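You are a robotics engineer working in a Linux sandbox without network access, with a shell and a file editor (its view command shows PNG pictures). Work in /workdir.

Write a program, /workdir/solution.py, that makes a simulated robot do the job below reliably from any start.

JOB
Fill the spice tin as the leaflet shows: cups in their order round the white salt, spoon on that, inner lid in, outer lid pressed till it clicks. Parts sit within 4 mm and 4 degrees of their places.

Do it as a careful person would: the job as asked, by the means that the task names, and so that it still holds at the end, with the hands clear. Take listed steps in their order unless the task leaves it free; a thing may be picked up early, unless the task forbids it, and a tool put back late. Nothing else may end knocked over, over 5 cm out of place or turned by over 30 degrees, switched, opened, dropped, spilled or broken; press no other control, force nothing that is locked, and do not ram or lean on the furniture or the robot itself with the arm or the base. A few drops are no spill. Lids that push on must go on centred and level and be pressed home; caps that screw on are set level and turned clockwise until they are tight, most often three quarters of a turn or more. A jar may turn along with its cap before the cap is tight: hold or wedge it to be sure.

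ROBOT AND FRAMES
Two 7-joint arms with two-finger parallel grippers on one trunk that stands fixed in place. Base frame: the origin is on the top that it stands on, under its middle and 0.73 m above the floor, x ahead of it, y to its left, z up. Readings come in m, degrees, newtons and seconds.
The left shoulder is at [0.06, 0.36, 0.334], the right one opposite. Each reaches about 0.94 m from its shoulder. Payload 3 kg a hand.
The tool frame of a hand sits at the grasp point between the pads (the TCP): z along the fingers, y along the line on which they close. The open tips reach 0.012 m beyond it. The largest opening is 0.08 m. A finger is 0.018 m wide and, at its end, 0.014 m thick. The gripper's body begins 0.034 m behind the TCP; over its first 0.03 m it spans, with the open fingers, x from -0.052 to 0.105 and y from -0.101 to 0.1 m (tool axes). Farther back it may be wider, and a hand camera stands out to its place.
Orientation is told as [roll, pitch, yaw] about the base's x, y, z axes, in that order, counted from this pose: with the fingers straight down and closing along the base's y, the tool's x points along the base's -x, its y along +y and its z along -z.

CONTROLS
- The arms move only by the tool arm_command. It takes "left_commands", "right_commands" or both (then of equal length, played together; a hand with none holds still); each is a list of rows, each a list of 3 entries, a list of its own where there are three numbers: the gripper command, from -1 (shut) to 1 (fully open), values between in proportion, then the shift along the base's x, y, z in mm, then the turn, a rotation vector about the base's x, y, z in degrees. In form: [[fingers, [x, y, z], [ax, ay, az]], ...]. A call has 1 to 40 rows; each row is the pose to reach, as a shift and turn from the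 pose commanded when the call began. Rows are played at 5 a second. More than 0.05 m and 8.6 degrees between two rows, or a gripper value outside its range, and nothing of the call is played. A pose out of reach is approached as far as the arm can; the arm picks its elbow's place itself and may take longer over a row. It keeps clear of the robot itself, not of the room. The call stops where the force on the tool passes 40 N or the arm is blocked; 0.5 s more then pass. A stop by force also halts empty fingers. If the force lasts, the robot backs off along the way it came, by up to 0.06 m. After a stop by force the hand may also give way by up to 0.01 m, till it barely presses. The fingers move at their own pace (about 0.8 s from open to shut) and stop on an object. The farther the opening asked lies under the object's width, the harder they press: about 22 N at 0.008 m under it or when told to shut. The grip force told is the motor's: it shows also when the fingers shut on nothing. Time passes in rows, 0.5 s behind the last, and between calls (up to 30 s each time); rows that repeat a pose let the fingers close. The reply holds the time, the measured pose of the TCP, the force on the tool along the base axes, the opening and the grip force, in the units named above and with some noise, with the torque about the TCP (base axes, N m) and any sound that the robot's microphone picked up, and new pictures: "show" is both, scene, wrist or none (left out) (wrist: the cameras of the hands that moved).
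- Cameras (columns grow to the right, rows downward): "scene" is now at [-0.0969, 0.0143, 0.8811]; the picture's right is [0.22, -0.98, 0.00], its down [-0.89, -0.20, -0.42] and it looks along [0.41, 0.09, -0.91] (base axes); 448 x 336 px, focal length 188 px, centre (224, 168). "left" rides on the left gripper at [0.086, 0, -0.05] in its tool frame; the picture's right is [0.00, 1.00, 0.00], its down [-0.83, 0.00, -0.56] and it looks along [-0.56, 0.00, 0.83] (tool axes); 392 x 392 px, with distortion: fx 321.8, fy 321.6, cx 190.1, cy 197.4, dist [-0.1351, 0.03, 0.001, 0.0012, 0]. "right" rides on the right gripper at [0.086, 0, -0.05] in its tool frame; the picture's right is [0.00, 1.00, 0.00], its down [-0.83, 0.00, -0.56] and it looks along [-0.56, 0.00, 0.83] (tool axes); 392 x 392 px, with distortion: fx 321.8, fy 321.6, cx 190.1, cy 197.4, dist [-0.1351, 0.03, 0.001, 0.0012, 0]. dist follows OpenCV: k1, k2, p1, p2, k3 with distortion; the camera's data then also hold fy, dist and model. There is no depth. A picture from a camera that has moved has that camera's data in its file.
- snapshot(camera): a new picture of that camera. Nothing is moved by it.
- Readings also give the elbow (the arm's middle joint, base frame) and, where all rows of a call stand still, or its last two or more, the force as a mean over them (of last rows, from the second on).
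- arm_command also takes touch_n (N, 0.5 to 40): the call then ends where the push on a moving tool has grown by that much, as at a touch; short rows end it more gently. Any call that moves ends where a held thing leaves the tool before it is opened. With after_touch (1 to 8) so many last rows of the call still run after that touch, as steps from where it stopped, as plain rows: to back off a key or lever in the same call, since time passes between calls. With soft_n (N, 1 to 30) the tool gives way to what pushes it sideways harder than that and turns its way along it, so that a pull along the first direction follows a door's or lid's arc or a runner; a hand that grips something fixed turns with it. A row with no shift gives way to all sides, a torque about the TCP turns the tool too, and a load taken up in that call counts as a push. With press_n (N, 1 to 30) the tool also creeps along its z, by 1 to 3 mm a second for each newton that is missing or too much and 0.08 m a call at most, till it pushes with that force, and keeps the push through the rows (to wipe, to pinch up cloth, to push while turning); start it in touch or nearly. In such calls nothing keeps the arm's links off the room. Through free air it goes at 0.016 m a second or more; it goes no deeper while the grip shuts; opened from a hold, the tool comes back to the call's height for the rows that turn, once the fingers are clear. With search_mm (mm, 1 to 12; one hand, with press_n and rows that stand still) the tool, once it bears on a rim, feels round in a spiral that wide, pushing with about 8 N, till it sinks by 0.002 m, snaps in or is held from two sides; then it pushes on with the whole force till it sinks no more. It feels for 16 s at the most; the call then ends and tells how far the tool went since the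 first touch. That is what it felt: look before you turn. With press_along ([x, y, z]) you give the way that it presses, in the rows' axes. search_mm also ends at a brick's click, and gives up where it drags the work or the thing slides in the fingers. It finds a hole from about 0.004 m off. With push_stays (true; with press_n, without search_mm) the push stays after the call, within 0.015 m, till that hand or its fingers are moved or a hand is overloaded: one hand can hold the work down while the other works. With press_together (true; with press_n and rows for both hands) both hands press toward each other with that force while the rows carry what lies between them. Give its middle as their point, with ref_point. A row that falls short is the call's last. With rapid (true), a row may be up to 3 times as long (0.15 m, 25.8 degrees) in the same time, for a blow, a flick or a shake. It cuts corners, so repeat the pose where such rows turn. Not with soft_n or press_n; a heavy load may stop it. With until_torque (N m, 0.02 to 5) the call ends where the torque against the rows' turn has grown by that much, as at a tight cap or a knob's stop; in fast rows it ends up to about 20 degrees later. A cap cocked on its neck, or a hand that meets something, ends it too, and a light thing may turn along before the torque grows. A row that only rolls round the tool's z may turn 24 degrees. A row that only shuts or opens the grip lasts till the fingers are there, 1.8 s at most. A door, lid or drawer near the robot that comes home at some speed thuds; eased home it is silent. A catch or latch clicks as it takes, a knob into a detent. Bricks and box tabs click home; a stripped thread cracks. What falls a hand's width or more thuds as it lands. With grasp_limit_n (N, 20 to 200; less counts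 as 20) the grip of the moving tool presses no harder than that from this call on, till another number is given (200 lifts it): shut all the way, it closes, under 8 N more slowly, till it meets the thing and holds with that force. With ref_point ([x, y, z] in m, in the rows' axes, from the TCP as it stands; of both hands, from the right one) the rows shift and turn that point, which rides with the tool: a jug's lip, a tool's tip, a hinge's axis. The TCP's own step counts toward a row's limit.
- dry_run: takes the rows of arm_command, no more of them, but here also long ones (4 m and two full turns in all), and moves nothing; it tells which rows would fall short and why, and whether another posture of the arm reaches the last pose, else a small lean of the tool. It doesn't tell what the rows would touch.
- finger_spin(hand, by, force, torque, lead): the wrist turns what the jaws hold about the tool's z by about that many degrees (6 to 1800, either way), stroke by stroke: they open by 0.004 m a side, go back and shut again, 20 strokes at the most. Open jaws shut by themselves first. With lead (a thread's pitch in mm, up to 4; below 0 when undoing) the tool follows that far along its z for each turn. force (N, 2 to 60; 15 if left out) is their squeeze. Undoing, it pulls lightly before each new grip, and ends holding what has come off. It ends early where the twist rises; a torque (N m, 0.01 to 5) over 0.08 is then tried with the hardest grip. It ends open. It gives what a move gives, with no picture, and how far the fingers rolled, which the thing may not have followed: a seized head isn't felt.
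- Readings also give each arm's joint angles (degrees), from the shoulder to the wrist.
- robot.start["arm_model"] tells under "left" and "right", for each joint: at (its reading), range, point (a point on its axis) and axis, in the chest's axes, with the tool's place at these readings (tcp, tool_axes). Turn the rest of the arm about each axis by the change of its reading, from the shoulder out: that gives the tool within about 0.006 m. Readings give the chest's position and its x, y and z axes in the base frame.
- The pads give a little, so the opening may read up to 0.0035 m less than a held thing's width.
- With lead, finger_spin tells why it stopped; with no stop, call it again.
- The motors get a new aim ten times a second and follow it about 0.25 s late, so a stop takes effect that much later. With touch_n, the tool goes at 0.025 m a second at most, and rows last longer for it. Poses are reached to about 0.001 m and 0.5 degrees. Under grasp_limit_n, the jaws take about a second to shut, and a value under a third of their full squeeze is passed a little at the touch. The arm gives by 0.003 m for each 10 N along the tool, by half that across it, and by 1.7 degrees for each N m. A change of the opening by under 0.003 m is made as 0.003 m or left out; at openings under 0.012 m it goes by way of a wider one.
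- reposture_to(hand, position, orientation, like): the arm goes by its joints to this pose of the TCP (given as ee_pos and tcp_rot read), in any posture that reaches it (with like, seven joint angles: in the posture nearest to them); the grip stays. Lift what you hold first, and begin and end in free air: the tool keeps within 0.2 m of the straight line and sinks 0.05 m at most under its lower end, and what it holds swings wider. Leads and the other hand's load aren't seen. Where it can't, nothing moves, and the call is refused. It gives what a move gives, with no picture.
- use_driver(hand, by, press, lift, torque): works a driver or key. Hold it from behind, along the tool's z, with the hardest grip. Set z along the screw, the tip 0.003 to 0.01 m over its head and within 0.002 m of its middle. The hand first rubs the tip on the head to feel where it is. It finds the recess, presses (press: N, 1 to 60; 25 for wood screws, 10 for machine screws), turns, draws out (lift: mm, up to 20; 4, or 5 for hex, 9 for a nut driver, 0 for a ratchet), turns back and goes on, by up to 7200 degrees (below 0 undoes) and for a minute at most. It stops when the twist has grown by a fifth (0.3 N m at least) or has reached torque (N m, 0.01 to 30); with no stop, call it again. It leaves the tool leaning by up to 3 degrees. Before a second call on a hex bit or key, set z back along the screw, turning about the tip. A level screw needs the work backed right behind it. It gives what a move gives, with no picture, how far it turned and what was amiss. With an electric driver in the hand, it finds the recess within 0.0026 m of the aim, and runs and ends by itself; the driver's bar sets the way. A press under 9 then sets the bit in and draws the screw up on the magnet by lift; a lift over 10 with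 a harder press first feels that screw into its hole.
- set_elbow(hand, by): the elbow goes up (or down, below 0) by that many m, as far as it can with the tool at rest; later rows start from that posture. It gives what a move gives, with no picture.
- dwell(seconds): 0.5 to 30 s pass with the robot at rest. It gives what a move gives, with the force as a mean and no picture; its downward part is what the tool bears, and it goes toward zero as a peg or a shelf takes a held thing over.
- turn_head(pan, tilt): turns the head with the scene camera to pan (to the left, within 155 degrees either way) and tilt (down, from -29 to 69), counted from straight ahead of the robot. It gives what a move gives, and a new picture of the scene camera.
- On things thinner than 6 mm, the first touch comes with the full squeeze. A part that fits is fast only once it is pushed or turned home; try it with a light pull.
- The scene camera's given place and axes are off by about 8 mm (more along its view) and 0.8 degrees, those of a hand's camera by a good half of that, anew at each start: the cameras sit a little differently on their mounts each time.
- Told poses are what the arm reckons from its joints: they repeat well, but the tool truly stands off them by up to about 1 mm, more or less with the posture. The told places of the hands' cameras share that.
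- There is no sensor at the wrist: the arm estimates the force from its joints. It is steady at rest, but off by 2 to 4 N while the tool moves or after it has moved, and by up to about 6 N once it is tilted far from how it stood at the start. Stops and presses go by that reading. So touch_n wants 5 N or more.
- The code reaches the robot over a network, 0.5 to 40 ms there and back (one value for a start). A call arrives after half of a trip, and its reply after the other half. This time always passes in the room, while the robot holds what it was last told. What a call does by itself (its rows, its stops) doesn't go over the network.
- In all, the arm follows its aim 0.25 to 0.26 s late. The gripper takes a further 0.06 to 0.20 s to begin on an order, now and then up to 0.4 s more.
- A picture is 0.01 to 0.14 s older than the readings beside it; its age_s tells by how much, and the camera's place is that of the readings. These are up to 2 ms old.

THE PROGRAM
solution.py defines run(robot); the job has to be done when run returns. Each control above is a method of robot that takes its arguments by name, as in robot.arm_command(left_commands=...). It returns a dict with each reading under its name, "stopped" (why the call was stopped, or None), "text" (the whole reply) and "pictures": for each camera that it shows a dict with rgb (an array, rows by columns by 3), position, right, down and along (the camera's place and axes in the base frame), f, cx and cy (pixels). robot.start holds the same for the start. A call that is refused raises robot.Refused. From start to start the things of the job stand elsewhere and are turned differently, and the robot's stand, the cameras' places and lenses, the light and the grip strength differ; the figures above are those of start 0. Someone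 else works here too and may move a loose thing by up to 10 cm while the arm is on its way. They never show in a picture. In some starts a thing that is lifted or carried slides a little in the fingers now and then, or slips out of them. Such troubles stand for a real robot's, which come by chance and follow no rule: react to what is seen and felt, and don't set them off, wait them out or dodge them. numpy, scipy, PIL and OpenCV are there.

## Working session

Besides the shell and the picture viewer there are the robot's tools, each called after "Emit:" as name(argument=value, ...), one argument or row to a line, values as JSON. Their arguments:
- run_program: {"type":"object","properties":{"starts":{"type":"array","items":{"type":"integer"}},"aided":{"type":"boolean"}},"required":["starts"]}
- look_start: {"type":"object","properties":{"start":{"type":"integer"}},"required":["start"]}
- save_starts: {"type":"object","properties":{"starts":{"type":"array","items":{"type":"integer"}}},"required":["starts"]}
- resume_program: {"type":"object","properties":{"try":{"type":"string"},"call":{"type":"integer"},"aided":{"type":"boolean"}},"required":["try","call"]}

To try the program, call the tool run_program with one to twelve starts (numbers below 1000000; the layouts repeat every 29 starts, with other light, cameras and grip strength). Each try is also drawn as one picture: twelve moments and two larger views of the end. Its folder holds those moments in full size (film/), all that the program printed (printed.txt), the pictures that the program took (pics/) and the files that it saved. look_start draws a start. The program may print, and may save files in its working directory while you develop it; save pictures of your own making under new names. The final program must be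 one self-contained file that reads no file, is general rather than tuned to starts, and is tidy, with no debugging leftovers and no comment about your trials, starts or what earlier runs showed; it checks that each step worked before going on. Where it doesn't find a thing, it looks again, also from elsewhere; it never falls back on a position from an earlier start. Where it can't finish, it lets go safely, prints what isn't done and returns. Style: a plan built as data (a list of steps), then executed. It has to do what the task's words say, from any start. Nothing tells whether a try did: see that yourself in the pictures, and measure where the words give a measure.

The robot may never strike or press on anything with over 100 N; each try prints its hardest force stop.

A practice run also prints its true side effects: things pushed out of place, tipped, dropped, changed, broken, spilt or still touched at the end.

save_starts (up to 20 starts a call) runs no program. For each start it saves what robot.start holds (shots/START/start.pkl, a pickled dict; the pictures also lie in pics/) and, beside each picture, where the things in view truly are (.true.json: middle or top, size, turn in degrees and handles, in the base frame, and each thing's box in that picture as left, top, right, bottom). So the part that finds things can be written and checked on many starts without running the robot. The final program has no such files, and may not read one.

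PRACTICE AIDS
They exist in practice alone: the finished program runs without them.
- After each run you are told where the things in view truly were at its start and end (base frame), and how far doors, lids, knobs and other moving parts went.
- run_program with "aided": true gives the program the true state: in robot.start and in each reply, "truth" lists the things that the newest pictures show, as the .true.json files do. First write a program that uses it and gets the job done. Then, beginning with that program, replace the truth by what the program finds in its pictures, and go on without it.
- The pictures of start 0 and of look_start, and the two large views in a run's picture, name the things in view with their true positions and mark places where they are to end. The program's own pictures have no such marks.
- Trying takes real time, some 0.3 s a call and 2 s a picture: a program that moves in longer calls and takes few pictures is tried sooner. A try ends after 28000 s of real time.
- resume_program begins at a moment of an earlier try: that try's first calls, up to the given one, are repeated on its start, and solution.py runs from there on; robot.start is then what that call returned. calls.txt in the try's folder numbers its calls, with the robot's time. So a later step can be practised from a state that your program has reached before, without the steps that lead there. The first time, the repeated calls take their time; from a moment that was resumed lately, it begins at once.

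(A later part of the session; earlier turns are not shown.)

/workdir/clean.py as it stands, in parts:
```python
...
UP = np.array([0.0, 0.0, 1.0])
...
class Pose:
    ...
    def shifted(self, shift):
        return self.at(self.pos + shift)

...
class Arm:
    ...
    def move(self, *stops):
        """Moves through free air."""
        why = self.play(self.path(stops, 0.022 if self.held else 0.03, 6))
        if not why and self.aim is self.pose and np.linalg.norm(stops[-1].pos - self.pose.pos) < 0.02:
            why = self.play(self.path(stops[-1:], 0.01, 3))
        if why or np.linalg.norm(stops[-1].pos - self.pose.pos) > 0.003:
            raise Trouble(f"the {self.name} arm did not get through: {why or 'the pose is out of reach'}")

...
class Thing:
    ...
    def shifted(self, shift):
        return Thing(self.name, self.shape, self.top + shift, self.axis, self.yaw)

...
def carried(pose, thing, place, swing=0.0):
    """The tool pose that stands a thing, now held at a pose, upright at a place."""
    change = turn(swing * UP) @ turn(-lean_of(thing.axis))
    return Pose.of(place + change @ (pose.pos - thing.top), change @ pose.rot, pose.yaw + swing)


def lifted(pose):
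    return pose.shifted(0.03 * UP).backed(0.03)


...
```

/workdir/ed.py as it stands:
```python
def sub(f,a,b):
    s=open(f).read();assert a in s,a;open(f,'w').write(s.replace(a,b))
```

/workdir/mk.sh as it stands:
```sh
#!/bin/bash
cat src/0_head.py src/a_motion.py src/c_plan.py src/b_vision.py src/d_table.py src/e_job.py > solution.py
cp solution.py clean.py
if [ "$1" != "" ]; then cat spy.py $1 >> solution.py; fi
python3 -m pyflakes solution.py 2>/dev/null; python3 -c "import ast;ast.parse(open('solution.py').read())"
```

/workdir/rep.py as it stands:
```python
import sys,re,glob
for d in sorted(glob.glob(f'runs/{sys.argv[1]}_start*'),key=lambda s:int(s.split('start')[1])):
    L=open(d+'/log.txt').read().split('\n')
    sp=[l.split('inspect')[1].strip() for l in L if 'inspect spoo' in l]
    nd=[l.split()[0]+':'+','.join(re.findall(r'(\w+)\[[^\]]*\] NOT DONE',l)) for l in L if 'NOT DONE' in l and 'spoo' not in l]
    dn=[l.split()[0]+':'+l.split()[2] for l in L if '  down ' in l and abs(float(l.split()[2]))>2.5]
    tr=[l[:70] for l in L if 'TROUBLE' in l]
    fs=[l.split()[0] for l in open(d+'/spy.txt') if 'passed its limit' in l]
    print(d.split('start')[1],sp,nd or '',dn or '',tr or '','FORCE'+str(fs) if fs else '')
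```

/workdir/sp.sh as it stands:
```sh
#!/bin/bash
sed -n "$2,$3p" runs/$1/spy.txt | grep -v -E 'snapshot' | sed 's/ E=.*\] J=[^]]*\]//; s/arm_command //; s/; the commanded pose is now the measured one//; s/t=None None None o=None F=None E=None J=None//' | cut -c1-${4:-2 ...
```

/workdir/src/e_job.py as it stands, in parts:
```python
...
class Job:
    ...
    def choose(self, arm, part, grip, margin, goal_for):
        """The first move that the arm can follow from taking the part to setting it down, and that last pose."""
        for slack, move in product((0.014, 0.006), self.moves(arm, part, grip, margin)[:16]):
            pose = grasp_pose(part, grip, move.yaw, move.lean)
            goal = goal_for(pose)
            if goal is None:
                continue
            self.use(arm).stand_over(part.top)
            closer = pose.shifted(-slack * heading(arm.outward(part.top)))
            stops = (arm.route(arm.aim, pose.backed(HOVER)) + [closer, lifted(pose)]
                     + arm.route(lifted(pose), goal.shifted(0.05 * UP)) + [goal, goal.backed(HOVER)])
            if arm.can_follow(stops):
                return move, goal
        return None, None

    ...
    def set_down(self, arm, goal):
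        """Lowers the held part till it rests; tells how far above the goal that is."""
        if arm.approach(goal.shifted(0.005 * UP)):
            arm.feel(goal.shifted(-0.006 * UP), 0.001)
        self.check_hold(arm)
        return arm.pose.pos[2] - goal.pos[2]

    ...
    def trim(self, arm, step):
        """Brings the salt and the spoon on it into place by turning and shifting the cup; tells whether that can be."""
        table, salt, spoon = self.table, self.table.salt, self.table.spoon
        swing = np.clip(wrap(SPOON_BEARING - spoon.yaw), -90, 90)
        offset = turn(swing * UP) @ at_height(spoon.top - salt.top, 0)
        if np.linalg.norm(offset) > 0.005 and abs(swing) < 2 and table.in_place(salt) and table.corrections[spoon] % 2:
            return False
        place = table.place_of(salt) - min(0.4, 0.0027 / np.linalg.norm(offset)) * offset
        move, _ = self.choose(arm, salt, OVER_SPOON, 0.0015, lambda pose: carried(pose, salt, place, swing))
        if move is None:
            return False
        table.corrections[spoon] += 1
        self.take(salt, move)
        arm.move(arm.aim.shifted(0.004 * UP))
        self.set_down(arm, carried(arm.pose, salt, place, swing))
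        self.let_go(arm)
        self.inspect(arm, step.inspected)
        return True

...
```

```bash
cd /workdir && for r in 046_start77 047_start74; do grep -v "^[0-9]*     [a-z]" runs/$r/log.txt | cut -c1-200;  done; ./sp.sh 045_start74 52 62
```

```text
0 SURVEY
42   tin left [440.4, -8.0, 82.0] t0@0 [-1.  -6.3 -3.2 -0.4  0.1 -0.3]
45 TRIM
47 TAKE salt left yaw -44 lean 0 size (0.017, 0.021)
49   sight salt [440.0, -5.3, 54.0] t0@0 [-0.6 -0.1  0. ]
51   sight salt [439.3, -4.8, 54.0] t0@0 [-0.7  0.4  0. ]
57   down -4.4 o 0.0189
64   inspect salt[ 0.1 -1.3] turm[-0.9  1. ] nige[-0.1  1.2] chil[-0.6  0.2] fenn[1.4 1.3] rock[0.4 1.5] cumi[0.3 0.2] spoo[1.6 1.9]90.1
66 TAKE inner lid left yaw -56 lean 0 size (0.017, 0.025)
68   sight inner lid [433.7, -194.7, 33.0] t0@0 [-1.5  0.4  0. ]
70   sight inner lid [433.4, -194.9, 33.0] t0@0 [-0.3 -0.2  0. ]
78   down 4.1 o 0.021
81   down 4.4 o 0.021
84   down 4.5 o 0.021
87   down 4.2 o 0.021
90   down 4.3 o 0.021
93   down 4.3 o 0.021
96   down 4.2 o 0.021
99   down 4.3 o 0.021
102   down 4.3 o 0.021
105   down 4.4 o 0.021
108   down 4.4 o 0.021
111   down 4.2 o 0.021
114   down 4.1 o 0.021
114 TROUBLE the inner lid does not go down into its place
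121 SURVEY
158   tin left [441.3, -7.9, 82.0] t0@0 [ 2.1 -6.7 -3.3 -0.5 -0.6  0.4]
163 TAKE inner lid left yaw -56 lean 0 size (0.017, 0.025)
165   sight inner lid [434.9, -194.7, 33.0] t0@0 [0.9 2.2 0. ]
167   sight inner lid [434.9, -194.7, 33.0] t0@0 [ 0. -0.  0.]
175   down 0.2 o 0.0213
180   sight inner lid [442.8, -7.1, 75.0] t0@0 [1.5 0.8 0. ]
183 TAKE outer lid right yaw 20 lean 28 size (0.025, 0.035)
203   tin right [442.0, -8.1, 82.0] t0@0 [-2.5 -1.6 -2.6 -0.3 -0.  -0.9]
206   sight outer lid [257.2, -285.7, 49.0] t0@0 [2.5 1.5 0. ]
208   sight outer lid [257.3, -285.8, 49.0] t0@0 [ 0.1 -0.1  0. ]
216   down 0.2 o 0.0315
227   sight outer lid [442.6, -7.7, 110.0] t0@0 [0.6 0.5 0. ]
228 cpu 40
0 SURVEY
42   tin left [332.9, -138.7, 82.0] t0@0 [-0.8 -5.2 -0.4 -0.1  0.6 -0.7]
45 TRIM
47 TAKE salt left yaw -61 lean 0 size (0.017, 0.021)
49   sight salt [332.9, -138.5, 54.0] t0@0 [ 0.4 -1.   0. ]
51   sight salt [331.7, -136.6, 54.0] t0@0 [-1.1  1.9  0. ]
57   down -3.5 o 0.0192
64   inspect salt[ 0.7 -1.7] turm[0.4 0.2] nige[0.7 1. ] chil[-1.3  0.9] fenn[ 1.8 -0.1] rock[-0.4 -0.5] cumi[0.3 0.9] spoo[0.3 1.8]90.5
67 TAKE inner lid right yaw 4 lean 0 size (0.017, 0.025)
86   tin right [333.6, -138.9, 82.0] t0@0 [-0.9 -2.9  5.9 -0.2 -0.  -0.2]
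89   sight inner lid [427.4, -332.2, 33.0] t0@0 [ 0.3 -0.5  0. ]
91   sight inner lid [426.7, -332.3, 33.0] t0@0 [-0.7 -0.2  0. ]
99   down 0.3 o 0.0209
104   sight inner lid [333.5, -138.9, 75.0] t0@0 [-0.1  0.   0. ]
107 TAKE outer lid right yaw 0 lean 20 size (0.025, 0.035)
109   sight outer lid [217.8, -516.4, 47.3] t7@-109 [-1.4  3.4  1. ]
111   sight outer lid [217.9, -516.7, 47.3] t7@-109 [ 0.1 -0.3  0. ]
115 TROUBLE the right arm did not get through: the pose is out of reach
120 SURVEY
158   tin left [332.8, -138.6, 82.0] t0@0 [ 0.3 -5.2  0.6  0.   0.2 -0.5]
164 TAKE outer lid right yaw 0 lean 20 size (0.025, 0.035)
184   tin right [333.9, -139.0, 82.0] t0@0 [-2.6 -4.   5.1 -0.6  0.4 -0.5]
188   sight outer lid [219.6, -516.6, 47.3] t7@-109 [0.3 0.3 0. ]
190   sight outer lid [220.0, -516.8, 47.3] t7@-109 [ 0.4 -0.2  0. ]
197   down 0.5 o 0.0314
202   sight outer lid [398.8, -416.2, 49.0] t0@0 [-0.1  0.2 -0. ]
205 TAKE outer lid right yaw -9 lean 0 size (0.025, 0.035)
207   sight outer lid [398.7, -416.1, 49.0] t0@0 [-0.  0.  0.]
209   sight outer lid [398.8, -416.2, 49.0] t0@0 [ 0.1 -0.1  0. ]
217   down 0.2 o 0.0312
226   sight outer lid [332.7, -140.2, 110.0] t0@0 [-1.2 -1.2  0. ]
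227 cpu 41
52 left {'touch_n': 6} t=877.9 [0.3337, -0.139, 0.0601] [0.0, 0.3, -61.3] o=0.0 F=[-1.7, 1.7, 1.6] 
53 left {} t=879.5 [0.3337, -0.139, 0.0601] [0.0, 0.3, -61.3] o=0.0195 F=[-1.9, 1.6, 1.6] 
54 left {} t=880.1 [0.3337, -0.139, 0.0601] [0.0, 0.3, -61.3] o=0.0195 F=[-1.8, 1.5, 1.6] 
55 left {} t=880.9 [0.3335, -0.1391, 0.0637] [0.0, 0.4, -61.3] o=0.0195 F=[-1.0, 0.9, 1.2] 
56 left {'touch_n': 6} t=882.6 [0.3334, -0.1388, 0.0684] [0.0, 0.4, -50.5] o=0.0195 F=[-1.1, 1.5, -0.8] 
57 left {'touch_n': 6} t=885.6 [0.3342, -0.1391, 0.0599] [-0.1, 0.4, -50.6] o=0.0195 F=[1.1, 0.8, 2.7] stopped in row 12 (left hand): the force on the tool changed by as much as was asked; the commanded pose now lies on the row's 
58 left {} t=887.1 [0.3342, -0.1391, 0.0599] [-0.1, 0.4, -50.6] o=0.0113 F=[1.0, 0.5, 2.2] 
59 left {} t=887.9 [0.3342, -0.1391, 0.0599] [-0.1, 0.4, -50.6] o=0.0113 F=[1.1, 0.6, 2.1] 
60 left {} t=889.2 [0.3337, -0.1387, 0.0716] [-0.1, 0.4, -50.6] o=0.0113 F=[0.7, 0.7, 1.1] 
61 left {} t=890.3 [0.3335, -0.1389, 0.1453] [0.0, 0.4, -50.6] o=0.0113 F=[-1.1, 0.2, 2.0] 
62 dry_run left {}  every row is in reach
```

```bash
cd /workdir && ./sp.sh 047_start74 104 120 400; ./sp.sh 045_start74 104 118 300
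```

```text
105 right {} t=923.7 [0.2922, -0.5938, 0.1995] [0.3, -0.2, -45.1] o=0.0337 F=[0.6, -0.1, 0.1] 
106 reposture_to left {'hand': 'right', 'position': [0.292917071370265, -0.5936729433418102, 0.2], 'orientation': [0, 0, np.float64(-45.08052169522755)], 'like': [np.float64(-45.08052169522755), -27.1, 0, 166.9, 0, 39.4, 0]} t=924.9 [0.3002, 0.7005, 0.2403] [0.2, -0.3, 45.2] o=0.0797 F=[-0.8, 1.8, 0.7] 
107 dry_run right {}  every row is in reach
108 right {} t=929.0 [0.2459, -0.5269, 0.1206] [5.6, 18.1, 1.9] o=0.0518 F=[0.7, -0.6, 1.1] 
110 right {'touch_n': 6} t=930.6 [0.2384, -0.5214, 0.101] [6.3, 18.1, 2.0] o=0.0518 F=[1.7, -0.2, -0.8] 
112 right {'touch_n': 6} t=937.6 [0.219, -0.5153, 0.0402] [6.3, 18.1, 2.0] o=0.0518 F=[1.3, 0.1, 0.0] 
113 right {} t=939.1 [0.2182, -0.515, 0.0402] [6.3, 18.0, 2.1] o=0.0314 F=[1.9, 0.2, 0.1] 
114 right {} t=939.8 [0.2181, -0.515, 0.0402] [6.3, 18.0, 2.0] o=0.0314 F=[1.7, 0.5, 0.0] 
115 right {} t=941.0 [0.2201, -0.5165, 0.0544] [6.3, 18.1, 2.1] o=0.0314 F=[1.2, 0.1, -2.6] right hand out of reach, approached as far as the arm can: row 2 (row 2: joint 4 at its end (1 is at the shoulder); short by 0.015 m and 0.0 degrees)
116 right {'touch_n': 6} t=943.4 [0.2202, -0.5166, 0.0403] [6.3, 18.1, 2.0] o=0.0314 F=[0.3, -0.3, 0.4] stopped in row 10 (right hand): the force on the tool changed by as much as was asked; the commanded pose now lies on the row's line, as far along as the tool got
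117 right {} t=944.9 [0.2202, -0.5166, 0.0402] [6.3, 18.1, 2.0] o=0.0463 F=[1.1, -0.6, 0.7] 
118 right {} t=945.6 [0.2202, -0.5166, 0.0403] [6.3, 18.1, 2.0] o=0.0463 F=[1.0, -0.7, 0.6] 
119 right {} t=946.9 [0.2198, -0.5166, 0.0526] [6.3, 18.1, 2.0] o=0.0463 F=[0.7, 0.4, -1.0] 
120 right {} t=948.0 [0.2433, -0.5238, 0.1216] [6.3, 18.0, 2.0] o=0.0463 F=[1.0, -0.2, -0.7] 
104 right {} t=958.6 [0.3329, -0.1395, 0.1575] [0.4, -0.1, 38.9] o=0.0337 F=[0.9, -0.4, -0.3] 
106 right {} t=963.8 [0.2928, -0.5932, 0.1997] [0.2, 0.1, -44.8] o=0.0337 F=[0.9, -0.3, -0.9] 
107 dry_run right {}  every row is in reach
108 right {} t=967.5 [0.243, -0.5329, 0.1199] [6.5, 19.0, -12.8] o=0.0518 F=[1.8, 0.2, -0.1] 
110 right {'touch_n': 6} t=969.1 [0.2366, -0.5285, 0.0998] [7.2, 19.6, -12.6] o=0.0518 F=[-0.3, 1.3, 1.6] 
112 right {'touch_n': 6} t=976.3 [0.2181, -0.5164, 0.04] [7.2, 19.6, -12.6] o=0.0518 F=[0.8, 0.9, 0.1] 
113 right {} t=978.2 [0.2182, -0.5165, 0.04] [7.2, 19.5, -12.6] o=0.0314 F=[1.6, 0.0, 0.9] 
114 right {} t=978.9 [0.2181, -0.5165, 0.04] [7.2, 19.5, -12.6] o=0.0312 F=[1.0, 0.0, -0.2] 
115 right {} t=980.2 [0.227, -0.5213, 0.0985] [7.2, 19.7, -12.6] o=0.0312 F=[1.3, -0.1, -3.8] 
116 right {} t=983.9 [0.3993, -0.4151, 0.0716] [0.1, 20.1, -11.7] o=0.0312 F=[0.6, -0.4, -1.9] 
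117 right {'touch_n': 6} t=987.0 [0.3989, -0.4152, 0.0466] [0.1, 20.1, -11.7] o=0.0312 F=[0.4, 0.5, -2.2] 
118 right {'touch_n': 6} t=989.0 [0.3993, -0.4153, 0.0421] [0.5, 20.3, -11.6] o=0.0312 F=[0.7, -0.2, -2.3] stopped in row 8 (right hand): the force on the tool changed by as much as was asked; the commanded pose now lies on the row's line, as far along as the tool got
```

```bash
cd /workdir && python3 - <<'E'
from ed import sub
f='src/e_job.py'
sub(f,'[closer, lifted(pose)]','[closer, lifted(closer)]')
sub(f,'''        arm.move(arm.aim.shifted(0.004 * UP))
        self.set_down(arm, carried(arm.pose, salt, place, swing))
''','''        goal = carried(arm.pose, salt, place, swing)
        arm.move(arm.aim.shifted(0.004 * UP))
        self.set_down(arm, goal)
''')
E
./mk.sh dbg.py
```

```text
(no output)
```

Emit:
run_program(
  starts=[78,79,80,81,82,83,84,85,86,87,88,89],
)

```text
start 78: the program ran to its end; ended at 741 s after 413 calls; force stops 0; side effects: none; picture: runs/048_start78/film.png
truly, at the start (base frame, m): spice tin middle [0.408, -0.097, 0.047], turned -2.0 degrees; salt cup middle [0.149, 0.172, 0.028], turned -79.0 degrees; turmeric cup middle [0.145, 0.018, 0.027], turned 150.0 degrees; nigella cup middle [0.432, 0.284, 0.027], turned -66.0 degrees; chilli cup middle [0.352, 0.099, 0.031], turned 54.0 degrees; fennel cup middle [0.425, 0.193, 0.031], turned -103.0 degrees; rock salt cup middle [0.509, 0.187, 0.031], turned 146.0 degrees; cumin cup middle [0.204, -0.071, 0.031], turned -41.0 degrees; inner lid middle [0.438, -0.311, 0.023], turned -91.0 degrees; glass-topped lid middle [0.26, -0.402, 0.031], turned -91.0 degrees; spice tin leaflet middle [0.646, -0.12, 0.133], turned -90.0 degrees; teal styling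 board middle [0.347, -0.118, 0.006], turned -91.0 degrees
truly, at the end (base frame, m): spice tin middle [0.408, -0.097, 0.047], turned -2.0 degrees; salt cup middle [0.409, -0.097, 0.035], turned 168.0 degrees; turmeric cup middle [0.466, -0.098, 0.035], turned -164.0 degrees; nigella cup middle [0.438, -0.146, 0.035], turned -87.0 degrees; chilli cup middle [0.381, -0.145, 0.035], turned -25.0 degrees; fennel cup middle [0.353, -0.097, 0.035], turned -78.0 degrees; rock salt cup middle [0.382, -0.048, 0.035], turned 107.0 degrees; cumin cup middle [0.438, -0.048, 0.035], turned -104.0 degrees; spice spoon middle [0.409, -0.095, 0.041], turned -91.0 degrees; inner lid middle [0.41, -0.097, 0.065], turned -61.0 degrees; glass-topped lid middle [0.408, -0.097, 0.091], turned -42.0 degrees; red towel middle [0.271, 0.378, 0.025], its own corners [[0.364, 0.306, 0.001], [0.257, 0.398, 0.001], [0.221, 0.312, 0.001], [0.352, 0.422, 0.001]], 21% lying open
Trouble: the turmeric is not where it was
The tin is filled and closed.

start 79: the program ran to its end; ended at 674 s after 394 calls; force stops 0; side effects: none; picture: runs/048_start79/film.png
truly, at the start (base frame, m): spice tin middle [0.346, 0.03, 0.047], turned -90.0 degrees; salt cup middle [0.188, 0.344, 0.031], turned -78.0 degrees; turmeric cup middle [0.501, 0.282, 0.031], turned -98.0 degrees; nigella cup middle [0.299, 0.183, 0.031], turned 136.0 degrees; chilli cup middle [0.409, 0.188, 0.031], turned 166.0 degrees; fennel cup middle [0.147, 0.166, 0.027], turned 120.0 degrees; rock salt cup middle [0.431, 0.265, 0.031], turned -90.0 degrees; cumin cup middle [0.312, 0.373, 0.031], turned -147.0 degrees; inner lid middle [0.443, -0.162, 0.023], turned -90.0 degrees; glass-topped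 lid middle [0.203, -0.216, 0.031], turned -88.0 degrees; red towel middle [0.271, 0.528, 0.025], its own corners [[0.364, 0.456, 0.001], [0.257, 0.548, 0.001], [0.221, 0.462, 0.001], [0.352, 0.572, 0.001]], 21% lying open; spice tin leaflet middle [0.646, 0.03, 0.133], turned -90.0 degrees
truly, at the end (base frame, m): spice tin middle [0.347, 0.03, 0.047], turned -90.0 degrees; salt cup middle [0.349, 0.029, 0.035], turned -119.0 degrees; turmeric cup middle [0.404, 0.031, 0.035], turned -89.0 degrees; nigella cup middle [0.375, -0.019, 0.035], turned 112.0 degrees; chilli cup middle [0.318, -0.019, 0.035], turned 118.0 degrees; fennel cup middle [0.291, 0.031, 0.035], turned 21.0 degrees; rock salt cup middle [0.319, 0.079, 0.035], turned -135.0 degrees; cumin cup middle [0.375, 0.079, 0.035], turned 89.0 degrees; spice spoon middle [0.348, 0.031, 0.041], turned -88.0 degrees; inner lid middle [0.347, 0.03, 0.065], turned -85.0 degrees; glass-topped lid middle [0.347, 0.03, 0.091], turned -80.0 degrees; red towel middle [0.271, 0.528, 0.025], its own corners [[0.364, 0.456, 0.001], [0.257, 0.548, 0.001], [0.221, 0.462, 0.001], [0.352, 0.572, 0.001]], 21% lying open
The tin is filled and closed.

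start 80: the program ran to its end; ended at 797 s after 455 calls; force stops 0; side effects: none; picture: runs/048_start80/film.png
truly, at the start (base frame, m): spice tin middle [0.346, 0.08, 0.047], turned -90.0 degrees; salt cup middle [0.389, 0.452, 0.031], turned -171.0 degrees; turmeric cup middle [0.15, 0.041, 0.028], turned -154.0 degrees; nigella cup middle [0.149, 0.177, 0.028], turned -19.0 degrees; chilli cup middle [0.406, 0.227, 0.031], turned 176.0 degrees; rock salt cup middle [0.313, 0.335, 0.031], turned -13.0 degrees; cumin cup middle [0.205, 0.309, 0.031], turned -168.0 degrees; inner lid middle [0.443, -0.112, 0.023], turned -90.0 degrees; glass-topped lid middle [0.234, -0.19, 0.031], turned 175.0 degrees; red towel middle [0.271, 0.578, 0.025], its own corners [[0.364, 0.506, 0.001], [0.257, 0.598, 0.001], [0.221, 0.512, 0.001], [0.352, 0.622, 0.001]], 21% lying open
truly, at the end (base frame, m): spice tin middle [0.347, 0.08, 0.047], turned -90.0 degrees; salt cup middle [0.348, 0.081, 0.035], turned 129.0 degrees; turmeric cup middle [0.405, 0.081, 0.035], turned 112.0 degrees; nigella cup middle [0.376, 0.031, 0.035], turned -86.0 degrees; chilli cup middle [0.318, 0.031, 0.035], turned 136.0 degrees; fennel cup middle [0.293, 0.081, 0.035], turned -166.0 degrees; rock salt cup middle [0.32, 0.129, 0.035], turned -69.0 degrees; cumin cup middle [0.376, 0.129, 0.035], turned 90.0 degrees; spice spoon middle [0.348, 0.082, 0.041], turned -91.0 degrees; inner lid middle [0.348, 0.081, 0.065], turned -83.0 degrees; glass-topped lid middle [0.347, 0.08, 0.091], turned -172.0 degrees; red towel middle [0.271, 0.578, 0.024], its own corners [[0.364, 0.506, 0.001], [0.257, 0.598, 0.001], [0.221, 0.512, 0.001], [0.352, 0.623, 0.001]],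 21% lying open
Trouble: the nigella is not where it was
The tin is filled and closed.

start 81: the program ran to its end; ended at 731 s after 427 calls; force stops 0; side effects: none; picture: runs/048_start81/film.png
truly, at the start (base frame, m): spice tin middle [0.332, 0.003, 0.047], turned 4.0 degrees; salt cup middle [0.511, 0.27, 0.031], turned 118.0 degrees; turmeric cup middle [0.187, 0.147, 0.031], turned 24.0 degrees; nigella cup middle [0.17, 0.286, 0.031], turned 18.0 degrees; chilli cup middle [0.389, 0.144, 0.031], turned 86.0 degrees; fennel cup middle [0.165, 0.0, 0.031], turned -22.0 degrees; rock salt cup middle [0.379, 0.337, 0.031], turned -120.0 degrees; cumin cup middle [0.335, 0.246, 0.031], turned -61.0 degrees; inner lid middle [0.443, -0.212, 0.023], turned -90.0 degrees; glass-topped lid middle [0.235, -0.225, 0.031], turned -84.0 degrees; red towel middle [0.271, 0.478, 0.025], its own corners [[0.364, 0.406, 0.001], [0.257, 0.498, 0.001], [0.221, 0.412, 0.001], [0.352, 0.522, 0.001]], 21% lying open; spice tin leaflet middle [0.646, -0.02, 0.133], turned -90.0 degrees
truly, at the end (base frame, m): spice tin middle [0.332, 0.003, 0.047], turned 4.0 degrees; salt cup middle [0.333, 0.002, 0.035], turned 78.0 degrees; turmeric cup middle [0.389, 0.004, 0.035], turned 39.0 degrees; nigella cup middle [0.361, -0.046, 0.035], turned 77.0 degrees; chilli cup middle [0.304, -0.045, 0.035], turned 45.0 degrees; fennel cup middle [0.277, 0.005, 0.035], turned 7.0 degrees; rock salt cup middle [0.305, 0.052, 0.035], turned -176.0 degrees; cumin cup middle [0.36, 0.052, 0.035], turned -160.0 degrees; spice spoon middle [0.332, 0.005, 0.041], turned -89.0 degrees; inner lid middle [0.334, 0.004, 0.065], turned -86.0 degrees; glass-topped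 lid middle [0.332, 0.003, 0.091], turned -68.0 degrees; red towel middle [0.271, 0.478, 0.025], its own corners [[0.364, 0.406, 0.001], [0.257, 0.498, 0.001], [0.221, 0.412, 0.001], [0.352, 0.522, 0.001]], 21% lying open
Trouble: the chilli is not to be seen in the tin
The tin is filled and closed.

start 82: the program ran to its end; ended at 1490 s after 756 calls; force stops 0; side effects: none; picture: runs/048_start82/film.png
truly, at the start (base frame, m): spice tin middle [0.346, -0.12, 0.047], turned -90.0 degrees; salt cup middle [0.418, 0.223, 0.031], turned 66.0 degrees; turmeric cup middle [0.174, 0.005, 0.031], turned -10.0 degrees; nigella cup middle [0.341, 0.2, 0.031], turned -90.0 degrees; chilli cup middle [0.473, 0.036, 0.031], turned 132.0 degrees; fennel cup middle [0.21, 0.117, 0.031], turned -1.0 degrees; rock salt cup middle [0.453, 0.121, 0.031], turned -22.0 degrees; cumin cup middle [0.168, 0.188, 0.031], turned -8.0 degrees; inner lid middle [0.439, -0.331, 0.023], turned 92.0 degrees; glass-topped lid middle [0.229, -0.496, 0.028], turned 9.0 degrees; spice tin leaflet middle [0.646, -0.12, 0.133], turned -90.0 degrees
truly, at the end (base frame, m): spice tin middle [0.253, -0.132, 0.047], turned -90.0 degrees; salt cup middle [0.21, 0.036, 0.031], turned 25.0 degrees; turmeric cup middle [0.308, -0.132, 0.035], turned 46.0 degrees; nigella cup middle [0.281, -0.18, 0.035], turned -121.0 degrees; chilli cup middle [0.473, 0.036, 0.031], turned 132.0 degrees; fennel cup middle [0.195, -0.133, 0.035], turned 58.0 degrees; rock salt cup middle [0.225, -0.082, 0.035], turned -51.0 degrees; cumin cup middle [0.281, -0.083, 0.035], turned -70.0 degrees; inner lid middle [0.439, -0.331, 0.023], turned 92.0 degrees; glass-topped lid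 middle [0.229, -0.496, 0.028], turned 9.0 degrees; red towel middle [0.271, 0.378, 0.025], its own corners [[0.364, 0.306, 0.001], [0.257, 0.398, 0.001], [0.221, 0.312, 0.001], [0.352, 0.422, 0.001]], 21% lying open
Trouble: the tin's rim was not seen well enough
Trouble: the chilli is out of reach
Trouble: the chilli is out of reach
Trouble: the chilli is out of reach
Trouble: the chilli is out of reach
Trouble: the chilli is out of reach
Trouble: the chilli is out of reach
Trouble: the chilli is out of reach
Trouble: the chilli is out of reach
Trouble: the chilli is out of reach
Trouble: the chilli is out of reach
Trouble: the chilli is out of reach
Trouble: the chilli is out of reach
Not done: salt, chilli, spoon, inner lid, outer lid

start 83: the program ran to its end; ended at 645 s after 364 calls; force stops 0; side effects: none; picture: runs/048_start83/film.png
truly, at the start (base frame, m): spice tin middle [0.346, 0.08, 0.047], turned -90.0 degrees; salt cup middle [0.339, 0.326, 0.031], turned 15.0 degrees; turmeric cup middle [0.205, 0.109, 0.031], turned 18.0 degrees; nigella cup middle [0.513, 0.367, 0.031], turned 143.0 degrees; chilli cup middle [0.441, 0.23, 0.031], turned -90.0 degrees; fennel cup middle [0.239, 0.278, 0.031], turned -143.0 degrees; rock salt cup middle [0.431, 0.315, 0.031], turned -90.0 degrees; inner lid middle [0.443, -0.112, 0.023], turned -90.0 degrees; glass-topped lid middle [0.205, -0.193, 0.031], turned -79.0 degrees; spice tin leaflet middle [0.646, 0.08, 0.133], turned -90.0 degrees; teal styling board middle [0.351, 0.08, 0.006], turned -90.0 degrees; red towel middle [0.271, 0.578, 0.025], its own corners [[0.364, 0.506, 0.001], [0.257, 0.598, 0.001], [0.221, 0.512, 0.001], [0.352, 0.622, 0.001]], 21% lying open
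truly, at the end (base frame, m): spice tin middle [0.346, 0.08, 0.047], turned -90.0 degrees; salt cup middle [0.347, 0.08, 0.035], turned -66.0 degrees; turmeric cup middle [0.404, 0.08, 0.035], turned 49.0 degrees; nigella cup middle [0.375, 0.031, 0.035], turned 82.0 degrees; chilli cup middle [0.318, 0.031, 0.035], turned -131.0 degrees; fennel cup middle [0.291, 0.08, 0.035], turned -74.0 degrees; rock salt cup middle [0.318, 0.128, 0.035], turned -143.0 degrees; cumin cup middle [0.374, 0.129, 0.035], turned 166.0 degrees; spice spoon middle [0.346, 0.082, 0.041], turned -90.0 degrees; inner lid middle [0.346, 0.081, 0.065], turned -83.0 degrees; glass-topped lid middle [0.346, 0.08, 0.091], turned -70.0 degrees; red towel middle [0.271, 0.578, 0.025], its own corners [[0.364, 0.506, 0.001], [0.257, 0.598, 0.001], [0.221, 0.512, 0.001], [0.352, 0.622, 0.001]], 21% lying open
The tin is filled and closed.

start 84: the program ran to its end; ended at 652 s after 370 calls; force stops 0; side effects: none; picture: runs/048_start84/film.png
truly, at the start (base frame, m): spice tin middle [0.34, -0.003, 0.047], turned -89.0 degrees; salt cup middle [0.423, 0.352, 0.031], turned 99.0 degrees; turmeric cup middle [0.504, 0.297, 0.031], turned 133.0 degrees; nigella cup middle [0.172, 0.241, 0.031], turned 22.0 degrees; chilli cup middle [0.477, 0.083, 0.031], turned 160.0 degrees; fennel cup middle [0.201, 0.016, 0.031], turned 134.0 degrees; rock salt cup middle [0.423, 0.232, 0.031], turned -89.0 degrees; cumin cup middle [0.333, 0.232, 0.031], turned -89.0 degrees; spice spoon middle [0.242, 0.321, 0.025], turned -89.0 degrees; inner lid middle [0.439, -0.194, 0.023], turned -89.0 degrees; glass-topped lid middle [0.222, -0.313, 0.031], turned -9.0 degrees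; spice tin leaflet middle [0.65, 0.024, 0.133], turned -90.0 degrees; red towel middle [0.271, 0.478, 0.025], its own corners [[0.364, 0.406, 0.001], [0.257, 0.498, 0.001], [0.221, 0.412, 0.001], [0.352, 0.522, 0.001]], 21% lying open; teal styling board middle [0.345, -0.003, 0.006], turned -89.0 degrees
truly, at the end (base frame, m): spice tin middle [0.34, -0.003, 0.047], turned -89.0 degrees; salt cup middle [0.342, -0.004, 0.035], turned 48.0 degrees; turmeric cup middle [0.398, -0.002, 0.035], turned 141.0 degrees; nigella cup middle [0.37, -0.051, 0.035], turned 23.0 degrees; chilli cup middle [0.314, -0.051, 0.035], turned 44.0 degrees; fennel cup middle [0.285, -0.002, 0.035], turned 170.0 degrees; rock salt cup middle [0.313, 0.047, 0.035], turned -130.0 degrees; cumin cup middle [0.37, 0.047, 0.035], turned 176.0 degrees; spice spoon middle [0.342, -0.001, 0.041], turned -90.0 degrees; inner lid middle [0.341, -0.003, 0.065], turned -86.0 degrees; glass-topped lid middle [0.34, -0.003, 0.091], turned 27.0 degrees; red towel middle [0.271, 0.478, 0.025], its own corners [[0.364, 0.406, 0.001], [0.257, 0.498, 0.001], [0.221, 0.412, 0.001], [0.352, 0.522, 0.001]], 21% lying open; spoon rest middle [0.242, 0.321, 0.016], turned -89.0 degrees
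The tin is filled and closed.

start 85: the program ran to its end; ended at 614 s after 348 calls; force stops 0; side effects: none; picture: runs/048_start85/film.png
truly, at the start (base frame, m): spice tin middle [0.346, -0.02, 0.047], turned -90.0 degrees; salt cup middle [0.168, 0.153, 0.031], turned -141.0 degrees; turmeric cup middle [0.172, 0.248, 0.031], turned 109.0 degrees; nigella cup middle [0.518, 0.259, 0.031], turned 117.0 degrees; chilli cup middle [0.482, 0.039, 0.031], turned -166.0 degrees; fennel cup middle [0.174, -0.082, 0.031], turned -117.0 degrees; rock salt cup middle [0.424, 0.247, 0.031], turned 11.0 degrees; cumin cup middle [0.424, 0.351, 0.031], turned -150.0 degrees; inner lid middle [0.443, -0.212, 0.023], turned -90.0 degrees; glass-topped lid middle [0.225, -0.248, 0.031], turned -6.0 degrees; spice tin leaflet middle [0.649, -0.037, 0.133], turned -90.0 degrees; teal styling board middle [0.351, -0.02, 0.006], turned -90.0 degrees; red towel middle [0.271, 0.478, 0.025], its own corners [[0.364, 0.406, 0.001], [0.257, 0.498, 0.001], [0.221, 0.412, 0.001], [0.351, 0.523, 0.001]], 21% lying open
truly, at the end (base frame, m): spice tin middle [0.346, -0.02, 0.047], turned -90.0 degrees; salt cup middle [0.346, -0.021, 0.035], turned -163.0 degrees; turmeric cup middle [0.403, -0.021, 0.035], turned -107.0 degrees; nigella cup middle [0.375, -0.069, 0.035], turned 69.0 degrees; chilli cup middle [0.318, -0.069, 0.035], turned 81.0 degrees; fennel cup middle [0.29, -0.02, 0.035], turned -101.0 degrees; rock salt cup middle [0.319, 0.029, 0.035], turned -31.0 degrees; cumin cup middle [0.374, 0.028, 0.035], turned 95.0 degrees; spice spoon middle [0.346, -0.019, 0.041], turned -92.0 degrees; inner lid middle [0.347, -0.02, 0.065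], turned -87.0 degrees; glass-topped lid middle [0.346, -0.02, 0.091], turned 15.0 degrees; red towel middle [0.271, 0.478, 0.025], its own corners [[0.364, 0.406, 0.001], [0.257, 0.498, 0.001], [0.221, 0.412, 0.001], [0.351, 0.523, 0.001]], 21% lying open
The tin is filled and closed.

start 86: the program ran to its end; ended at 643 s after 355 calls; force stops 0; side effects: none; picture: runs/048_start86/film.png
truly, at the start (base frame, m): spice tin middle [0.346, -0.02, 0.047], turned -90.0 degrees; salt cup middle [0.481, 0.32, 0.031], turned 153.0 degrees; turmeric cup middle [0.174, -0.026, 0.031], turned -65.0 degrees; nigella cup middle [0.348, 0.322, 0.031], turned -131.0 degrees; chilli cup middle [0.483, 0.063, 0.031], turned -68.0 degrees; fennel cup middle [0.151, 0.172, 0.028], turned -28.0 degrees; rock salt cup middle [0.426, 0.232, 0.031], turned -62.0 degrees; cumin cup middle [0.179, 0.291, 0.031], turned -92.0 degrees; inner lid middle [0.443, -0.212, 0.023], turned -90.0 degrees; glass-topped lid middle [0.228, -0.331, 0.031], turned 177.0 degrees; spice tin leaflet middle [0.646, -0.02, 0.133], turned -90.0 degrees
truly, at the end (base frame, m): spice tin middle [0.346, -0.021, 0.047], turned -90.0 degrees; salt cup middle [0.347, -0.021, 0.035], turned 105.0 degrees; turmeric cup middle [0.404, -0.02, 0.035], turned -38.0 degrees; nigella cup middle [0.376, -0.069, 0.035], turned 176.0 degrees; chilli cup middle [0.319, -0.07, 0.035], turned 177.0 degrees; fennel cup middle [0.292, -0.022, 0.035], turned 86.0 degrees; rock salt cup middle [0.319, 0.028, 0.035], turned -102.0 degrees; cumin cup middle [0.375, 0.028, 0.035], turned 148.0 degrees; spice spoon middle [0.347, -0.019, 0.041], turned -90.0 degrees; inner lid middle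 [0.348, -0.02, 0.065], turned -87.0 degrees; glass-topped lid middle [0.346, -0.021, 0.091], turned -142.0 degrees; red towel middle [0.271, 0.478, 0.025], its own corners [[0.364, 0.406, 0.001], [0.257, 0.498, 0.001], [0.221, 0.412, 0.001], [0.352, 0.522, 0.001]], 21% lying open
Trouble: the fennel lies otherwise than it seemed
The tin is filled and closed.

start 87: the program ran to its end; ended at 661 s after 367 calls; force stops 0; side effects: none; picture: runs/048_start87/film.png
truly, at the start (base frame, m): spice tin middle [0.346, 0.08, 0.047], turned -90.0 degrees; salt cup middle [0.501, 0.394, 0.031], turned 127.0 degrees; turmeric cup middle [0.198, 0.274, 0.031], turned -130.0 degrees; nigella cup middle [0.332, 0.425, 0.031], turned 52.0 degrees; chilli cup middle [0.49, 0.167, 0.031], turned -26.0 degrees; fennel cup middle [0.189, 0.366, 0.031], turned 54.0 degrees; rock salt cup middle [0.191, 0.068, 0.031], turned 35.0 degrees; cumin cup middle [0.341, 0.315, 0.031], turned -90.0 degrees; inner lid middle [0.443, -0.112, 0.023], turned -90.0 degrees; glass-topped lid middle [0.207, -0.162, 0.031], turned -149.0 degrees; red towel middle [0.271, 0.578, 0.025], its own corners [[0.364, 0.506, 0.001], [0.257, 0.598, 0.001], [0.221, 0.512, 0.001], [0.352, 0.622, 0.001]], 21% lying open
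truly, at the end (base frame, m): spice tin middle [0.347, 0.08, 0.047], turned -90.0 degrees; salt cup middle [0.346, 0.079, 0.035], turned 75.0 degrees; turmeric cup middle [0.405, 0.081, 0.035], turned -143.0 degrees; nigella cup middle [0.376, 0.032, 0.035], turned -22.0 degrees; chilli cup middle [0.319, 0.031, 0.035], turned -136.0 degrees; fennel cup middle [0.291, 0.081, 0.035], turned 65.0 degrees; rock salt cup middle [0.32, 0.129, 0.035], turned -5.0 degrees; cumin cup middle [0.375, 0.129, 0.035], turned 158.0 degrees; spice spoon middle [0.345, 0.081, 0.041], turned -90.0 degrees; inner lid middle [0.347, 0.079, 0.065], turned -84.0 degrees; glass-topped lid middle [0.347, 0.08, 0.091], turned -145.0 degrees; red towel middle [0.271, 0.578, 0.025], its own corners [[0.364, 0.506, 0.001], [0.257, 0.598, 0.001], [0.221, 0.512, 0.001], [0.352, 0.622, 0.001]], 21% lying open
The tin is filled and closed.

start 88: the program ran to its end; ended at 602 s after 342 calls; force stops 0; side effects: none; picture: runs/048_start88/film.png
truly, at the start (base frame, m): spice tin middle [0.346, -0.12, 0.047], turned -90.0 degrees; salt cup middle [0.176, 0.04, 0.031], turned -25.0 degrees; turmeric cup middle [0.146, -0.057, 0.027], turned -114.0 degrees; nigella cup middle [0.513, 0.203, 0.031], turned 75.0 degrees; chilli cup middle [0.332, 0.021, 0.031], turned 78.0 degrees; fennel cup middle [0.251, 0.115, 0.031], turned -90.0 degrees; rock salt cup middle [0.351, 0.129, 0.031], turned 165.0 degrees; cumin cup middle [0.166, 0.166, 0.031], turned -37.0 degrees; spice spoon middle [0.251, 0.205, 0.025], turned -90.0 degrees; inner lid middle [0.443, -0.312, 0.023], turned -90.0 degrees; glass-topped lid middle [0.266, -0.405, 0.031], turned -90.0 degrees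; spice tin leaflet middle [0.648, -0.122, 0.133], turned -90.0 degrees; teal styling board middle [0.351, -0.12, 0.006], turned -90.0 degrees
truly, at the end (base frame, m): spice tin middle [0.346, -0.12, 0.047], turned -90.0 degrees; salt cup middle [0.348, -0.121, 0.035], turned -15.0 degrees; turmeric cup middle [0.404, -0.121, 0.035], turned -65.0 degrees; nigella cup middle [0.376, -0.169, 0.035], turned 34.0 degrees; chilli cup middle [0.319, -0.17, 0.035], turned 24.0 degrees; fennel cup middle [0.292, -0.12, 0.035], turned -38.0 degrees; rock salt cup middle [0.319, -0.072, 0.035], turned 144.0 degrees; cumin cup middle [0.375, -0.072, 0.035], turned -95.0 degrees; spice spoon middle [0.348, -0.12, 0.041], turned -90.0 degrees; inner lid middle [0.347, -0.12, 0.065], turned -57.0 degrees; glass-topped lid middle [0.346, -0.12, 0.091], turned -38.0 degrees; red towel middle [0.271, 0.378, 0.025], its own corners [[0.364, 0.306, 0.001], [0.257, 0.398, 0.001], [0.221, 0.312, 0.001], [0.351, 0.423, 0.001]], 21% lying open
The tin is filled and closed.

start 89: the program ran to its end; ended at 575 s after 325 calls; force stops 0; side effects: none; picture: runs/048_start89/film.png
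truly, at the start (base frame, m): spice tin middle [0.359, -0.139, 0.047], turned -6.0 degrees; salt cup middle [0.177, 0.124, 0.031], turned -169.0 degrees; turmeric cup middle [0.295, 0.064, 0.031], turned -137.0 degrees; nigella cup middle [0.319, 0.185, 0.031], turned 118.0 degrees; chilli cup middle [0.435, 0.011, 0.031], turned -91.0 degrees; fennel cup middle [0.158, 0.026, 0.031], turned 52.0 degrees; rock salt cup middle [0.207, -0.122, 0.031], turned 67.0 degrees; cumin cup middle [0.518, 0.173, 0.031], turned -10.0 degrees; inner lid middle [0.433, -0.331, 0.023], turned -91.0 degrees; glass-topped lid middle [0.255, -0.422, 0.031], turned -91.0 degrees; spice tin leaflet middle [0.647, -0.135, 0.133], turned -90.0 degrees; teal styling board middle [0.343, -0.138, 0.006], turned -91.0 degrees
truly, at the end (base frame, m): spice tin middle [0.359, -0.14, 0.047], turned -6.0 degrees; salt cup middle [0.36, -0.139, 0.035], turned 152.0 degrees; turmeric cup middle [0.417, -0.139, 0.035], turned -86.0 degrees; nigella cup middle [0.388, -0.188, 0.035], turned 91.0 degrees; chilli cup middle [0.332, -0.188, 0.035], turned -124.0 degrees; fennel cup middle [0.304, -0.138, 0.035], turned 124.0 degrees; rock salt cup middle [0.332, -0.09, 0.035], turned 50.0 degrees; cumin cup middle [0.388, -0.09, 0.035], turned -108.0 degrees; spice spoon middle [0.361, -0.138, 0.041], turned -90.0 degrees; inner lid middle [0.36, -0.14, 0.065], turned -44.0 degrees; glass-topped lid middle [0.359, -0.14, 0.091], turned -37.0 degrees; red towel middle [0.271, 0.378, 0.025], its own corners [[0.364, 0.306, 0.001], [0.257, 0.398, 0.001], [0.221, 0.312, 0.001], [0.352, 0.422, 0.001]], 21% lying open
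The tin is filled and closed.
```

```bash
cd /workdir && python3 rep.py 048 | cut -c1-400; grep -v "^[0-9]*     [a-z]" runs/048_start82/log.txt | grep -v sight | cut -c1-200 | head -60; grep " salt \[\| tin \[" runs/048_start82/log.txt | grep -v rock | head -20; grep dry_run runs/048_start82/spy.txt | grep short | cut -c1-30,80-260 | head -30
```

```text
78 []   ['92 TROUBLE the turmeric is not where it was'] 
79 []    
80 []   ['133 TROUBLE the nigella is not where it was'] 
81 []   ['175 TROUBLE the chilli is not to be seen in the tin'] 
82 []  ['749:7.0'] ["42 TROUBLE the tin's rim was not seen well enough", '253 TROUBLE the chilli is out of reach', '294 TROUBLE the chilli is out of reach', '334 TROUBLE the chilli is out of reach', '374 TROUBLE the chilli is out of reach', '414 TROUBLE the chilli is out of reach', '454 TROUBLE the chilli is out of reach', '494 TROUBLE the chilli is out of reach', '535 TROUBLE the chilli is out of
83 []    
84 []  ['273:3.0']  
85 []    
86 []   ['142 TROUBLE the fennel lies otherwise than it seemed'] 
87 []    
88 []    
89 []    
0 SURVEY
42 TROUBLE the tin's rim was not seen well enough
42 SURVEY
79   tin left [252.4, -131.7, 82.0] t0@0 [-1.2 -1.9 -2.4  0.2  0.   0.1]
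85 TAKE salt left yaw -21 lean 0 size (0.017, 0.021)
98   down -0.1 o 0.0195
105   inspect salt[-0.4  1.3]
108 TAKE turmeric left yaw -57 lean 0 size (0.017, 0.021)
121   down 0.2 o 0.0195
128   inspect salt[-0.4  1.1] turm[-0.8  0.8]
130 TAKE nigella left yaw -29 lean 0 size (0.017, 0.021)
143   down 0.0 o 0.0195
150   inspect salt[-0.2  1.1] turm[-0.8  1. ] nige[-0.1  2.6]
152 TAKE fennel left yaw -58 lean 11 size (0.048, 0.058)
163   down 0.4 o 0.0531
170 TAKE fennel left yaw -55 lean 0 size (0.017, 0.021)
183   down 0.0 o 0.0195
190   inspect salt[-0.3  1.2] turm[-0.6  1.2] nige[-0.1  2.5] fenn[-0.1 -0.2]
192 TAKE rock salt left yaw -31 lean 0 size (0.017, 0.021)
205   down 0.1 o 0.0195
212   inspect salt[-0.2  1.2] turm[-0.6  1.1] nige[-0.1  2.6] fenn[ 0.1 -0.2] rock[1.1 1.6]
215 TAKE cumin left yaw -58 lean 31 size (0.048, 0.058)
226   down 0.1 o 0.0524
233 TAKE cumin left yaw -55 lean 0 size (0.017, 0.021)
246   down -0.1 o 0.0193
253   inspect salt[0.2 1.1] turm[-0.6  0.8] nige[0.1 2.5] fenn[ 0.1 -0.2] rock[1.  1.5] cumi[0.2 0.7]
253 TROUBLE the chilli is out of reach
253 SURVEY
291   tin left [253.2, -132.8, 82.0] t0@0 [ 2.9 -4.3 -2.  -0.5 -0.9  0.9]
294 TROUBLE the chilli is out of reach
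294 SURVEY
331   tin left [252.2, -132.0, 82.0] t0@0 [ 1.  -4.  -3.8 -0.4 -0.4 -0.4]
334 TROUBLE the chilli is out of reach
334 SURVEY
371   tin left [252.6, -132.1, 82.0] t0@0 [ 0.3 -2.4 -3.6 -0.1 -0.3 -0.1]
374 TROUBLE the chilli is out of reach
374 SURVEY
411   tin left [252.4, -132.1, 82.0] t0@0 [-1.3 -1.9 -2.1  0.1  0.1 -0.2]
414 TROUBLE the chilli is out of reach
414 SURVEY
451   tin left [253.0, -132.5, 82.0] t0@0 [ 3.3 -3.1 -2.7 -0.2 -1.   0.5]
454 TROUBLE the chilli is out of reach
454 SURVEY
491   tin left [252.4, -132.0, 82.0] t0@0 [-0.2 -2.6 -2.5 -0.1 -0.3  0.2]
494 TROUBLE the chilli is out of reach
494 SURVEY
532   tin left [253.2, -132.7, 82.0] t0@0 [ 2.9 -2.9 -2.4 -0.3 -0.9  0.7]
535 TROUBLE the chilli is out of reach
535 SURVEY
572   tin left [252.6, -132.1, 82.0] t0@0 [-1.4 -2.6 -2.3 -0.1  0.1 -0.1]
575 TROUBLE the chilli is out of reach
575 SURVEY
612   tin left [252.3, -131.8, 82.0] t0@0 [-0.5 -1.3 -2.3  0.3 -0.1 -0.1]
615 TROUBLE the chilli is out of reach
615 SURVEY
652   tin left [253.1, -132.7, 82.0] t0@0 [ 2.6 -3.4 -2.2 -0.3 -0.8  0.6]
655 TROUBLE the chilli is out of reach
655 SURVEY
692   tin left [252.4, -132.0, 82.0] t0@0 [-0.8 -2.3 -2.9  0.  -0.  -0. ]
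695 TROUBLE the chilli is out of reach
82     tin [252.4, -131.7, 82.0] t0@0
82     salt [416.8, 224.5, 50.0] t0@0
87   sight salt [418.0, 222.5, 50.0] t0@0 [ 1.2 -2.1  0. ]
89   sight salt [418.1, 221.9, 50.0] t0@0 [ 0.1 -0.6  0. ]
294     tin [253.2, -132.8, 82.0] t0@0
294     salt [252.0, -131.8, 54.0] t0@0
334     tin [252.2, -132.0, 82.0] t0@0
334     salt [252.6, -131.5, 54.0] t0@0
374     tin [252.6, -132.1, 82.0] t0@0
374     salt [252.7, -129.9, 54.0] t0@0
414     tin [252.4, -132.1, 82.0] t0@0
414     salt [252.4, -131.7, 54.0] t0@0
454     tin [253.0, -132.5, 82.0] t0@0
454     salt [252.8, -130.0, 54.0] t0@0
494     tin [252.4, -132.0, 82.0] t0@0
494     salt [252.7, -130.7, 54.0] t0@0
535     tin [253.2, -132.7, 82.0] t0@0
535     salt [252.5, -131.6, 54.0] t0@0
575     tin [252.6, -132.1, 82.0] t0@0
575     salt [252.4, -131.4, 54.0] t0@0
```

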